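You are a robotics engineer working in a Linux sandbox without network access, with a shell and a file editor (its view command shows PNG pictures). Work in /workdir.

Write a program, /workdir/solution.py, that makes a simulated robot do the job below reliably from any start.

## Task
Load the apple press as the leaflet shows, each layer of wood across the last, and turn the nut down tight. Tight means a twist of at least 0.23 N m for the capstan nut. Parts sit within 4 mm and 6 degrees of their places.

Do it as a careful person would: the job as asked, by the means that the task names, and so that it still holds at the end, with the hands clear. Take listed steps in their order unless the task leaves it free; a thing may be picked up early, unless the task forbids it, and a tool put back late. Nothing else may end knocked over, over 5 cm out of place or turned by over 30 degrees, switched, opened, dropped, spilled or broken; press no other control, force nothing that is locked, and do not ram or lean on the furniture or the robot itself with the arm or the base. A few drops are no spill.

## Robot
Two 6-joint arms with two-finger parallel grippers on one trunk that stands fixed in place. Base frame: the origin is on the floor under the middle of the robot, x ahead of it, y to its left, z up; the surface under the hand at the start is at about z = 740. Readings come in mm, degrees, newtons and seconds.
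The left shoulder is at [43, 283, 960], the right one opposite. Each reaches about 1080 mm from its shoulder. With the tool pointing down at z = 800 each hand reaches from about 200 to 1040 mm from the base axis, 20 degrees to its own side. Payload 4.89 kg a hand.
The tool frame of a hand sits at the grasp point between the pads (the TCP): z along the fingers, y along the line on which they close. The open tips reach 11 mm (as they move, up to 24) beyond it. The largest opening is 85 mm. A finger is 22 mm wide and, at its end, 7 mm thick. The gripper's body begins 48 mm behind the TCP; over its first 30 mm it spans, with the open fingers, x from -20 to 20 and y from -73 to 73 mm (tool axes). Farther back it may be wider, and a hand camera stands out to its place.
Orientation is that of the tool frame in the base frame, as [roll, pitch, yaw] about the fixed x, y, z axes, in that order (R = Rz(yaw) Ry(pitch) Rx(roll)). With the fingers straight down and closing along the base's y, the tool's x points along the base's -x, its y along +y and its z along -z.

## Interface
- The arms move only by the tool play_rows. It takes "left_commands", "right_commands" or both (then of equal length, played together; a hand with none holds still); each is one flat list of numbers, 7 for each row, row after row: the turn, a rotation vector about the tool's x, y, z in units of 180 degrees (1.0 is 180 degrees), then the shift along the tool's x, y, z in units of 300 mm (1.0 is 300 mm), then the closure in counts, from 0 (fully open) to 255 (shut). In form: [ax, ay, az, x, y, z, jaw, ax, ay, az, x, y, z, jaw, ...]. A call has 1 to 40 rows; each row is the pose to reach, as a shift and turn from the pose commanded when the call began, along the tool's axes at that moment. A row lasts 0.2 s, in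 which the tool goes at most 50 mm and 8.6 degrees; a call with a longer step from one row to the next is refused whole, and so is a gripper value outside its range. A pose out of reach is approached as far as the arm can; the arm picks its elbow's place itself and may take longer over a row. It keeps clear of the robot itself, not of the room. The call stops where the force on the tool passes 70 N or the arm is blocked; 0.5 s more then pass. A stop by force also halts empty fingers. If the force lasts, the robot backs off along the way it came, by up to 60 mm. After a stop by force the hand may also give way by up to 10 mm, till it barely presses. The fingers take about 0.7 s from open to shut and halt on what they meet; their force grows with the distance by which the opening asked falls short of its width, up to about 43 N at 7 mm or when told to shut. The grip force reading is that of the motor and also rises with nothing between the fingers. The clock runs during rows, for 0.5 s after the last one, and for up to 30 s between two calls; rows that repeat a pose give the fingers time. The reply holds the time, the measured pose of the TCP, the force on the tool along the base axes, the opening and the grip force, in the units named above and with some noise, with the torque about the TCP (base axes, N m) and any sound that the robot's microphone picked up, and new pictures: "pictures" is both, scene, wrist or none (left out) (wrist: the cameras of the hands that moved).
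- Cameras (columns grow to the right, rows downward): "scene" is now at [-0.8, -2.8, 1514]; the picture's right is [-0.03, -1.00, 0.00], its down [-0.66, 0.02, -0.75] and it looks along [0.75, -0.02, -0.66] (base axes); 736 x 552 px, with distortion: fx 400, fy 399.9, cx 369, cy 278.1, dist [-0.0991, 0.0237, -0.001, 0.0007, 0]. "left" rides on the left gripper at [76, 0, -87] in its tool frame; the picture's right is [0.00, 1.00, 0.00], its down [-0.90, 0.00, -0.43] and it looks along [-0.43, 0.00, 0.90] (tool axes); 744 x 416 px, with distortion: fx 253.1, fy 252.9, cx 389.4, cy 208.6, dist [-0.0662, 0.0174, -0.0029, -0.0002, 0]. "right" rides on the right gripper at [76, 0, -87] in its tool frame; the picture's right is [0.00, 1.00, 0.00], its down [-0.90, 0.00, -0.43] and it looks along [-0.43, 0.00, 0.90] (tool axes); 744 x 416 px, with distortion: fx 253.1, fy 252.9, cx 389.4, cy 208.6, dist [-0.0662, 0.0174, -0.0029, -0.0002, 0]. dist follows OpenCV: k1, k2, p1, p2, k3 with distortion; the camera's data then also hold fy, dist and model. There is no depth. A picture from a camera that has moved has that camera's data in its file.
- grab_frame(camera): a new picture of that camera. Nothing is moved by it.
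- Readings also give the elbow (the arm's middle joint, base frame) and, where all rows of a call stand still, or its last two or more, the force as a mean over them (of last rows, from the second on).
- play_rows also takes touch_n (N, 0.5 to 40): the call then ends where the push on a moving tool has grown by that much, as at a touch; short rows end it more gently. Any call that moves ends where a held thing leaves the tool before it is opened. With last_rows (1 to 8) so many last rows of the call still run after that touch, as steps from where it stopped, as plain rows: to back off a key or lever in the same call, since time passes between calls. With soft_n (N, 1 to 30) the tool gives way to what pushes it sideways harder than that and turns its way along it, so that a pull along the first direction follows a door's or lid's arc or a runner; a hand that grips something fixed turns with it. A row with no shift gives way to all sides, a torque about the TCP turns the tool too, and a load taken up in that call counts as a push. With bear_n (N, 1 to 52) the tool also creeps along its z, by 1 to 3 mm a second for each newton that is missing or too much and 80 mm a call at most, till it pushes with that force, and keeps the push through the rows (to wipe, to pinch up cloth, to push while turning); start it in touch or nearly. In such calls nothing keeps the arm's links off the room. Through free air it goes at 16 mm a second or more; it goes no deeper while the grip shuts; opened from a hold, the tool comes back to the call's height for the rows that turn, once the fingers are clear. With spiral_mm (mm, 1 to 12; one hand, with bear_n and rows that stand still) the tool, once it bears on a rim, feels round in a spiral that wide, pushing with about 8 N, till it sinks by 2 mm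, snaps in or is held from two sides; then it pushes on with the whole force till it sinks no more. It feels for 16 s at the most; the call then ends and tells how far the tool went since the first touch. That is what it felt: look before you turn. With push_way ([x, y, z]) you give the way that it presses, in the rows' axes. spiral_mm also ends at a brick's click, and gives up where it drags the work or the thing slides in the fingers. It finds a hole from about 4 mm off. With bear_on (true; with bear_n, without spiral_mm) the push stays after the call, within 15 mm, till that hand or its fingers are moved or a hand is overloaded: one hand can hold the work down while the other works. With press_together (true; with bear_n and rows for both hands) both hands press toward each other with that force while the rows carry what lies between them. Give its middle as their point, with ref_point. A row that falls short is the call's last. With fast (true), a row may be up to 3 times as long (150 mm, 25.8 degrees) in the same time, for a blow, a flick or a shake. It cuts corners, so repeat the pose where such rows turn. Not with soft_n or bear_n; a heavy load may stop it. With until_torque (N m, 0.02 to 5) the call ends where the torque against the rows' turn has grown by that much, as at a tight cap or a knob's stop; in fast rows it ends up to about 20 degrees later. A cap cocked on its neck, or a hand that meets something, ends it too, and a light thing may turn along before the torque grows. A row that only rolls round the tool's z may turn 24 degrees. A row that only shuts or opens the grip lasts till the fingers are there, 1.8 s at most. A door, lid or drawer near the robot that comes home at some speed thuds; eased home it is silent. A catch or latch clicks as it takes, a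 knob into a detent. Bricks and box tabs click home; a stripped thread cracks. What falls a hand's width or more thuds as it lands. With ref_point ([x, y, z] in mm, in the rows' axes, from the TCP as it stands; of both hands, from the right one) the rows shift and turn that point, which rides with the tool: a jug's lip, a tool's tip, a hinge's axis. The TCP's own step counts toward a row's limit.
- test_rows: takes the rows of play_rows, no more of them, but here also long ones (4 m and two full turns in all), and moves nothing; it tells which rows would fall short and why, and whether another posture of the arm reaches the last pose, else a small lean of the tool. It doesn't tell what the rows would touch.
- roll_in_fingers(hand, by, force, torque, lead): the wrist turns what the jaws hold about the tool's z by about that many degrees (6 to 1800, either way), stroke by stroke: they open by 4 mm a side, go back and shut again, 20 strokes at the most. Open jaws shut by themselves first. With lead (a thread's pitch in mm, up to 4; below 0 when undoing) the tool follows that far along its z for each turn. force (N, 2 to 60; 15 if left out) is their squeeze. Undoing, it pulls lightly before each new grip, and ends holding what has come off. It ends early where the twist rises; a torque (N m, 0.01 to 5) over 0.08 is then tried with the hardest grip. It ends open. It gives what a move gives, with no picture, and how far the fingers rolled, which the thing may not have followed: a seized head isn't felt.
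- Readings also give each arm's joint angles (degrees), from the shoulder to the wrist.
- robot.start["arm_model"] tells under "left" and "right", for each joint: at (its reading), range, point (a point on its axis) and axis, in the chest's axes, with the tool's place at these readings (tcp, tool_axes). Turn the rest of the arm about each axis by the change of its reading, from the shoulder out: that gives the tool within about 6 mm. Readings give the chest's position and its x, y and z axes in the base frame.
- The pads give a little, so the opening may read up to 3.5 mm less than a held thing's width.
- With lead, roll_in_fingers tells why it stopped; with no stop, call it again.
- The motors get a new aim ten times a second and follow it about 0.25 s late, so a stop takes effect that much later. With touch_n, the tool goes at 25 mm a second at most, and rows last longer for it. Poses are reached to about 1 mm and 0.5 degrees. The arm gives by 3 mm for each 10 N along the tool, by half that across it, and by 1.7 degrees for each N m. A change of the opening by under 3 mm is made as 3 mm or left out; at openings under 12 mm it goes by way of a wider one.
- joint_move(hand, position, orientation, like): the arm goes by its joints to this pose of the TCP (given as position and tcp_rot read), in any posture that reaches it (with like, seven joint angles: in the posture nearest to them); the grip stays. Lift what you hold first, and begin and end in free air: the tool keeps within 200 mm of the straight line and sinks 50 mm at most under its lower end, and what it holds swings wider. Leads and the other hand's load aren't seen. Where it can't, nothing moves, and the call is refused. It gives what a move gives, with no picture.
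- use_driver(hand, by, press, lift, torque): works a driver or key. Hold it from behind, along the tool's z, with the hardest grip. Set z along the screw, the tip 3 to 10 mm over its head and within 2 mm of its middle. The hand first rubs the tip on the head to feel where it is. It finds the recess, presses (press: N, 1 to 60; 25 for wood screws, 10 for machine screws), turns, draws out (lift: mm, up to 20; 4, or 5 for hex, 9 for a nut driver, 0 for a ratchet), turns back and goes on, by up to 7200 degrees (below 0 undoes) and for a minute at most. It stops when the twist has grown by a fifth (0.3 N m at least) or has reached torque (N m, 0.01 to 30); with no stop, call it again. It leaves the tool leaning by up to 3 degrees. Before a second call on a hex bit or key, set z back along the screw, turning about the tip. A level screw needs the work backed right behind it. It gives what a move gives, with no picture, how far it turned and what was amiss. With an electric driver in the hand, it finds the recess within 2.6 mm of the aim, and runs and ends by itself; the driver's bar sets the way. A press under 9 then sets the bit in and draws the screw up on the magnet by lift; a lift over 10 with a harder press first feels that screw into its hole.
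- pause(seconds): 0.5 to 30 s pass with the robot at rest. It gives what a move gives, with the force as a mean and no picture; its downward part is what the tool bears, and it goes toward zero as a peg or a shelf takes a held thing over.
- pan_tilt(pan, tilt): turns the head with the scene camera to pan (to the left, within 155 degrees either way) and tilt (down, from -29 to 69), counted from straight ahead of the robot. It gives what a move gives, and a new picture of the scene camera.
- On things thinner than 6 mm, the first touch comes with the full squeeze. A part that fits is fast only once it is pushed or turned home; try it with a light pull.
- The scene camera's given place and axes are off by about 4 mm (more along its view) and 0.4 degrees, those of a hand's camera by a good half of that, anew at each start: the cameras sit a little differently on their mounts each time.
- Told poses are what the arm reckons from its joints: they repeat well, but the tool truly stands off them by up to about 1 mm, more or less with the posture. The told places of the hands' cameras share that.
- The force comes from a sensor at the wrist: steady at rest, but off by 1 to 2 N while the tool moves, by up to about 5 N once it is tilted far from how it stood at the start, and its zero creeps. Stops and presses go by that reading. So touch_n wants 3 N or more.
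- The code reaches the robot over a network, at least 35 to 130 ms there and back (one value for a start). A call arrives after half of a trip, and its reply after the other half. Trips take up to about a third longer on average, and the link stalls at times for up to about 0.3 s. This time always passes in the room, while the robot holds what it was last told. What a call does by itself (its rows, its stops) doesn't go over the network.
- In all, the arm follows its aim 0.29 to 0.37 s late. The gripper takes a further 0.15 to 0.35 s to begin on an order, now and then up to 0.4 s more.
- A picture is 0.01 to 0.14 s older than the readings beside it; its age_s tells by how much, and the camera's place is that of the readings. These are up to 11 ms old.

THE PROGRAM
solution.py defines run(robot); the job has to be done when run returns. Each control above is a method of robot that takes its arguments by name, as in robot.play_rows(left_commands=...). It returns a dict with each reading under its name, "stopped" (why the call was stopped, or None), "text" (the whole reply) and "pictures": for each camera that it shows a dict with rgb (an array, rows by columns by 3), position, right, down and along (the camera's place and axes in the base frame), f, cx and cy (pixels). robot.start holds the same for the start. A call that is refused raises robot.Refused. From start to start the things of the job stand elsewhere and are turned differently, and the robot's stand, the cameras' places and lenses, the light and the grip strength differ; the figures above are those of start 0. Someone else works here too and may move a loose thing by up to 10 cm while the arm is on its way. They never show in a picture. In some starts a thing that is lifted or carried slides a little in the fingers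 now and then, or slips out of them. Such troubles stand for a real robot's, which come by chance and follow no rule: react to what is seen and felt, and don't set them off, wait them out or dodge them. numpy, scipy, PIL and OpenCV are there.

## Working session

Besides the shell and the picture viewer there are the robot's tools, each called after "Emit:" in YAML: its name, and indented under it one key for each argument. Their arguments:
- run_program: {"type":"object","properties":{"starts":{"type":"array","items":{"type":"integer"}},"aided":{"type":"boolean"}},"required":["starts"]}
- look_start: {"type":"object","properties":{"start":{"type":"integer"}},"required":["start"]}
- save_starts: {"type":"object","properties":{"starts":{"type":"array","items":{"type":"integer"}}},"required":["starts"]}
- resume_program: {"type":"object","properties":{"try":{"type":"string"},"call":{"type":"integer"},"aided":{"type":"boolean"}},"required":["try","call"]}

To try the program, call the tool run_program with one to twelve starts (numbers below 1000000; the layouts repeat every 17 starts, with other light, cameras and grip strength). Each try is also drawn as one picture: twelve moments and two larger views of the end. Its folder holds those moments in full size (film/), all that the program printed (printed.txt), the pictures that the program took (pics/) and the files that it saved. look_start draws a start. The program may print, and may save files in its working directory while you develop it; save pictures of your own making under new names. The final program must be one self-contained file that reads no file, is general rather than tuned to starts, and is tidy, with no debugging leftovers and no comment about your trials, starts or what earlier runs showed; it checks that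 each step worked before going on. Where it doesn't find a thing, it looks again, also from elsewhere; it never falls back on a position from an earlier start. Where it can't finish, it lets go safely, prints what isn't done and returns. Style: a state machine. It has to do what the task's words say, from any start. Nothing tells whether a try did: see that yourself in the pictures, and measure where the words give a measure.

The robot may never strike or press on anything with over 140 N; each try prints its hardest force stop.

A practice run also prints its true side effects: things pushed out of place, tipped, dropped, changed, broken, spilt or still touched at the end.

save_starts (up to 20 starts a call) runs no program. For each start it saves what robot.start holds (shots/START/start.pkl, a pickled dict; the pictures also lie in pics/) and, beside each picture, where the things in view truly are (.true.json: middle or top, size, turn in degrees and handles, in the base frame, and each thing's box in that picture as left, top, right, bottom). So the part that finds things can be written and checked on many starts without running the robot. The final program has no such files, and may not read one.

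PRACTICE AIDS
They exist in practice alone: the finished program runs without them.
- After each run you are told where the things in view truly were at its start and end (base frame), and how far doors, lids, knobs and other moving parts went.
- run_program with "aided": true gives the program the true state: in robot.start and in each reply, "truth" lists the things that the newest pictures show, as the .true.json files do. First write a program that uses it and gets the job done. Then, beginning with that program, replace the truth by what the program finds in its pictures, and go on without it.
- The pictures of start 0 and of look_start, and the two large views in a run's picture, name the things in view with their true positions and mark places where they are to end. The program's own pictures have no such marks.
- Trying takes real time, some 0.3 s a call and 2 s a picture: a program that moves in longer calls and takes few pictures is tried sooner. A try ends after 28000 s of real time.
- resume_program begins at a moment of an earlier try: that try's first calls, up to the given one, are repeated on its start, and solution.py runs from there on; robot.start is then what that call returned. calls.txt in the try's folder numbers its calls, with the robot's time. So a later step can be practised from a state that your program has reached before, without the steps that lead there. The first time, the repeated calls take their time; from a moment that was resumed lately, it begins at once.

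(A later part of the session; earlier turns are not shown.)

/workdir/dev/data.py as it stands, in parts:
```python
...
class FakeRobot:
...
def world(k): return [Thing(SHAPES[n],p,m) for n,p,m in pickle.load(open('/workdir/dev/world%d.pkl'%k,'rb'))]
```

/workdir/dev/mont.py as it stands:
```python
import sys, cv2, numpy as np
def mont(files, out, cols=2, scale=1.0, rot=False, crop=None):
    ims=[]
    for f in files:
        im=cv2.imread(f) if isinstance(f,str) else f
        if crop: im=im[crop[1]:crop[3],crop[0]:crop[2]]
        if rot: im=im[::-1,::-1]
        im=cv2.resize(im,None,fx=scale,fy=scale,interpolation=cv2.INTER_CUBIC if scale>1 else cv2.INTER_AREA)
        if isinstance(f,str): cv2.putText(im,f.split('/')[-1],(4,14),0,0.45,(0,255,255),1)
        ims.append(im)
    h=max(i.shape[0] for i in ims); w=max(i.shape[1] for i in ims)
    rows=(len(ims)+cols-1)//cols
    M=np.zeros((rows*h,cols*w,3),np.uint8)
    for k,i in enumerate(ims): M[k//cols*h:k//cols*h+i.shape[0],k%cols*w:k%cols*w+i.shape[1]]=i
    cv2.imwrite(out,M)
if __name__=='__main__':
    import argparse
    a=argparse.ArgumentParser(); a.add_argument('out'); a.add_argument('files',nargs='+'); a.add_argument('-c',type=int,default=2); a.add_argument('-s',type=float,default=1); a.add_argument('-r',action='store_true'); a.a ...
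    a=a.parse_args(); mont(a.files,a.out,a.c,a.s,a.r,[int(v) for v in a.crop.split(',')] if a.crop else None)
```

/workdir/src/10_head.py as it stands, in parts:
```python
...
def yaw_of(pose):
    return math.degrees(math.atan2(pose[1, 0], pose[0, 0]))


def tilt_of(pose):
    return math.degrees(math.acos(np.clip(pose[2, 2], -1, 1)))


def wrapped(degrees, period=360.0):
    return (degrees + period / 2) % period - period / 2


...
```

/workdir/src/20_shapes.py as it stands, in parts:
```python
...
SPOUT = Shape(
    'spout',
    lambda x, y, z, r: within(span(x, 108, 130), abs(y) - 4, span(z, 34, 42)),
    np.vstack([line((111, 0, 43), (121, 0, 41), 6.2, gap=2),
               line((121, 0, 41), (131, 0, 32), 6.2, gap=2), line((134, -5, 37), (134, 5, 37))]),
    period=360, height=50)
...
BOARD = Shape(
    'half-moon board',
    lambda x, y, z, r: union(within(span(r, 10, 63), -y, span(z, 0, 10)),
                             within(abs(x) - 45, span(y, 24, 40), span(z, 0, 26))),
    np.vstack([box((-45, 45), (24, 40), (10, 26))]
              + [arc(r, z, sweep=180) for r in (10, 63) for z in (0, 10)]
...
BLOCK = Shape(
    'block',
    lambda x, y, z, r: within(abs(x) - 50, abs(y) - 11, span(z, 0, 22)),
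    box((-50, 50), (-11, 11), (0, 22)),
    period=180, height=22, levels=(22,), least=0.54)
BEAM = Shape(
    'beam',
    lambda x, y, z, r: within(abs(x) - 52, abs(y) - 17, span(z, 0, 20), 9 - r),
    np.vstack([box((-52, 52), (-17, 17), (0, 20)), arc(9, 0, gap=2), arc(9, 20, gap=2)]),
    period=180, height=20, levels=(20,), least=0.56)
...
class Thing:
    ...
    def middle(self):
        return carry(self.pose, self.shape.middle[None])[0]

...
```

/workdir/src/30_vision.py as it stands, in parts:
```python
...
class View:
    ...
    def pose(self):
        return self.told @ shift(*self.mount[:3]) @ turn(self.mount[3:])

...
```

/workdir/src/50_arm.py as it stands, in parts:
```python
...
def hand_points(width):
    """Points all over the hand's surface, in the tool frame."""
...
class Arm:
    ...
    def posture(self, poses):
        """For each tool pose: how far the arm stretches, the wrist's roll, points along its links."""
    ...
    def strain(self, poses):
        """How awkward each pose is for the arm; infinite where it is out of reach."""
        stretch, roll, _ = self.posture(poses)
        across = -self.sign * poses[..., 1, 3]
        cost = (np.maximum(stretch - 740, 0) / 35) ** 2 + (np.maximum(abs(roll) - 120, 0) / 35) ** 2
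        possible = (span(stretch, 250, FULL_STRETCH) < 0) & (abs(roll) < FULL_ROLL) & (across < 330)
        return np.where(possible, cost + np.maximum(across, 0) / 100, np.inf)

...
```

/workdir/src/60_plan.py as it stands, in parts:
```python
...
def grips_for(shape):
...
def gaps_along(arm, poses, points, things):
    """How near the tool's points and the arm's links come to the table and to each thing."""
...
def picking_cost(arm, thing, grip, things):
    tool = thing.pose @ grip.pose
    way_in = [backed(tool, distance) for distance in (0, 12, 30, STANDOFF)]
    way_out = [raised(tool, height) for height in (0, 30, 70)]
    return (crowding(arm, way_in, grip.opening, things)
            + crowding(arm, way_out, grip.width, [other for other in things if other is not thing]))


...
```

```bash
cd /workdir; cat > /tmp/t9.py <<'E'
import sys,time; sys.path.insert(0,'/workdir/dev')
from data import *
r=FakeRobot(0); arms=[Arm(r,'left'),Arm(r,'right')]
for k,sh in ((1,BOARD),(6,BOARD),(13,BOARD),(15,BOARD),(4,BLOCK),(16,BEAM)):
    W=world(k); sp=[t for t in W if t.shape is SPOUT][0]; print(k,'pan',sp.pose[:2,3].round(),'beam dir',round(wrapped(yaw_of(sp.pose)+135,180)))
    for t in W:
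        if t.shape is not sh: continue
        for a in arms:
            G=grips_for(sh); st=[a.strain(t.pose@g.pose) for g in G]; ok=[g for g,s in zip(G,st) if np.isfinite(s)]
            free=[g for g in ok if np.isfinite(picking_cost(a,t,g,W))]
            print('   ',sh.name,t.middle.round(),round(yaw_of(t.pose)),round(tilt_of(t.pose)),a.side,'reach',len(ok),'free',len(free),'min stretch',min(a.posture(t.pose@g.pose)[0] for g in G).round(),sorted({int(round(np.degrees(np.arcsin(-g.pose[0,2])))) for g in free}))
            if ok and not free:
                best=max(ok,key=lambda g:gaps_along(a,[t.pose@g.pose],hand_points(g.opening),W).min()); gp=gaps_along(a,[t.pose@best.pose],hand_points(best.opening),W)
                print('      ',[(n,round(x,1)) for n,x in zip(['table']+[w.shape.name for w in W],gp) if x<10])
E
python3 /tmp/t9.py
```

```text
1 pan [813. -37.] beam dir 85
    half-moon board [641. 352. 763.] 174 0 left reach 218 free 218 min stretch 304.0 [-32, -22, -12, 0, 12, 22, 32]
    half-moon board [641. 352. 763.] 174 0 right reach 0 free 0 min stretch 780.0 []
    half-moon board [937. 216. 762.] 157 8 left reach 116 free 116 min stretch 656.0 [0, 12, 22, 32]
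    half-moon board [937. 216. 762.] 157 8 right reach 0 free 0 min stretch 919.0 []
6 pan [855. -30.] beam dir 86
    half-moon board [969. 162. 762.] 27 0 left reach 104 free 104 min stretch 721.0 [-32, -22, -12, 0]
    half-moon board [969. 162. 762.] 27 0 right reach 0 free 0 min stretch 813.0 []
    half-moon board [709. 368. 763.] 57 1 left reach 252 free 252 min stretch 476.0 [-32, -22, -12, 0, 12, 22, 32]
    half-moon board [709. 368. 763.] 57 1 right reach 0 free 0 min stretch 752.0 []
13 pan [834. -29.] beam dir 86
    half-moon board [734. 332. 764.] -90 1 left reach 252 free 252 min stretch 565.0 [-32, -22, -12, 0, 12, 22, 32]
    half-moon board [734. 332. 764.] -90 1 right reach 24 free 24 min stretch 784.0 [22, 32]
    half-moon board [978. 183. 764.] -138 12 left reach 12 free 12 min stretch 803.0 [32]
    half-moon board [978. 183. 764.] -138 12 right reach 0 free 0 min stretch 871.0 []
15 pan [837. -22.] beam dir -86
    half-moon board [734. 332. 764.] -90 1 left reach 252 free 252 min stretch 565.0 [-32, -22, -12, 0, 12, 22, 32]
    half-moon board [734. 332. 764.] -90 1 right reach 24 free 24 min stretch 784.0 [22, 32]
    half-moon board [932. 168. 763.] -11 1 left reach 66 free 66 min stretch 637.0 [-32, -22, -12, 0]
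    half-moon board [932. 168. 763.] -11 1 right reach 0 free 0 min stretch 842.0 []
4 pan [602. -36.] beam dir -82
    block [ 796. -194.  749.] 88 6 left reach 108 free 0 min stretch 734.0 []
       [('table', np.float64(0.6)), ('block', np.float64(8.0)), ('slate', np.float64(3.5))]
    block [ 796. -194.  749.] 88 6 right reach 252 free 8 min stretch 597.0 [-22, -12]
    block [ 710. -270.  760.] 0 2 left reach 104 free 104 min stretch 727.0 [-32, -22, -12, 0]
    block [ 710. -270.  760.] 0 2 right reach 126 free 126 min stretch 396.0 [-32, -22, -12, 0, 12, 22, 32]
16 pan [809. -78.] beam dir 85
    beam [ 948. -281.  755.] 85 16 left reach 0 free 0 min stretch 996.0 []
    beam [ 948. -281.  755.] 85 16 right reach 0 free 0 min stretch 831.0 []
```

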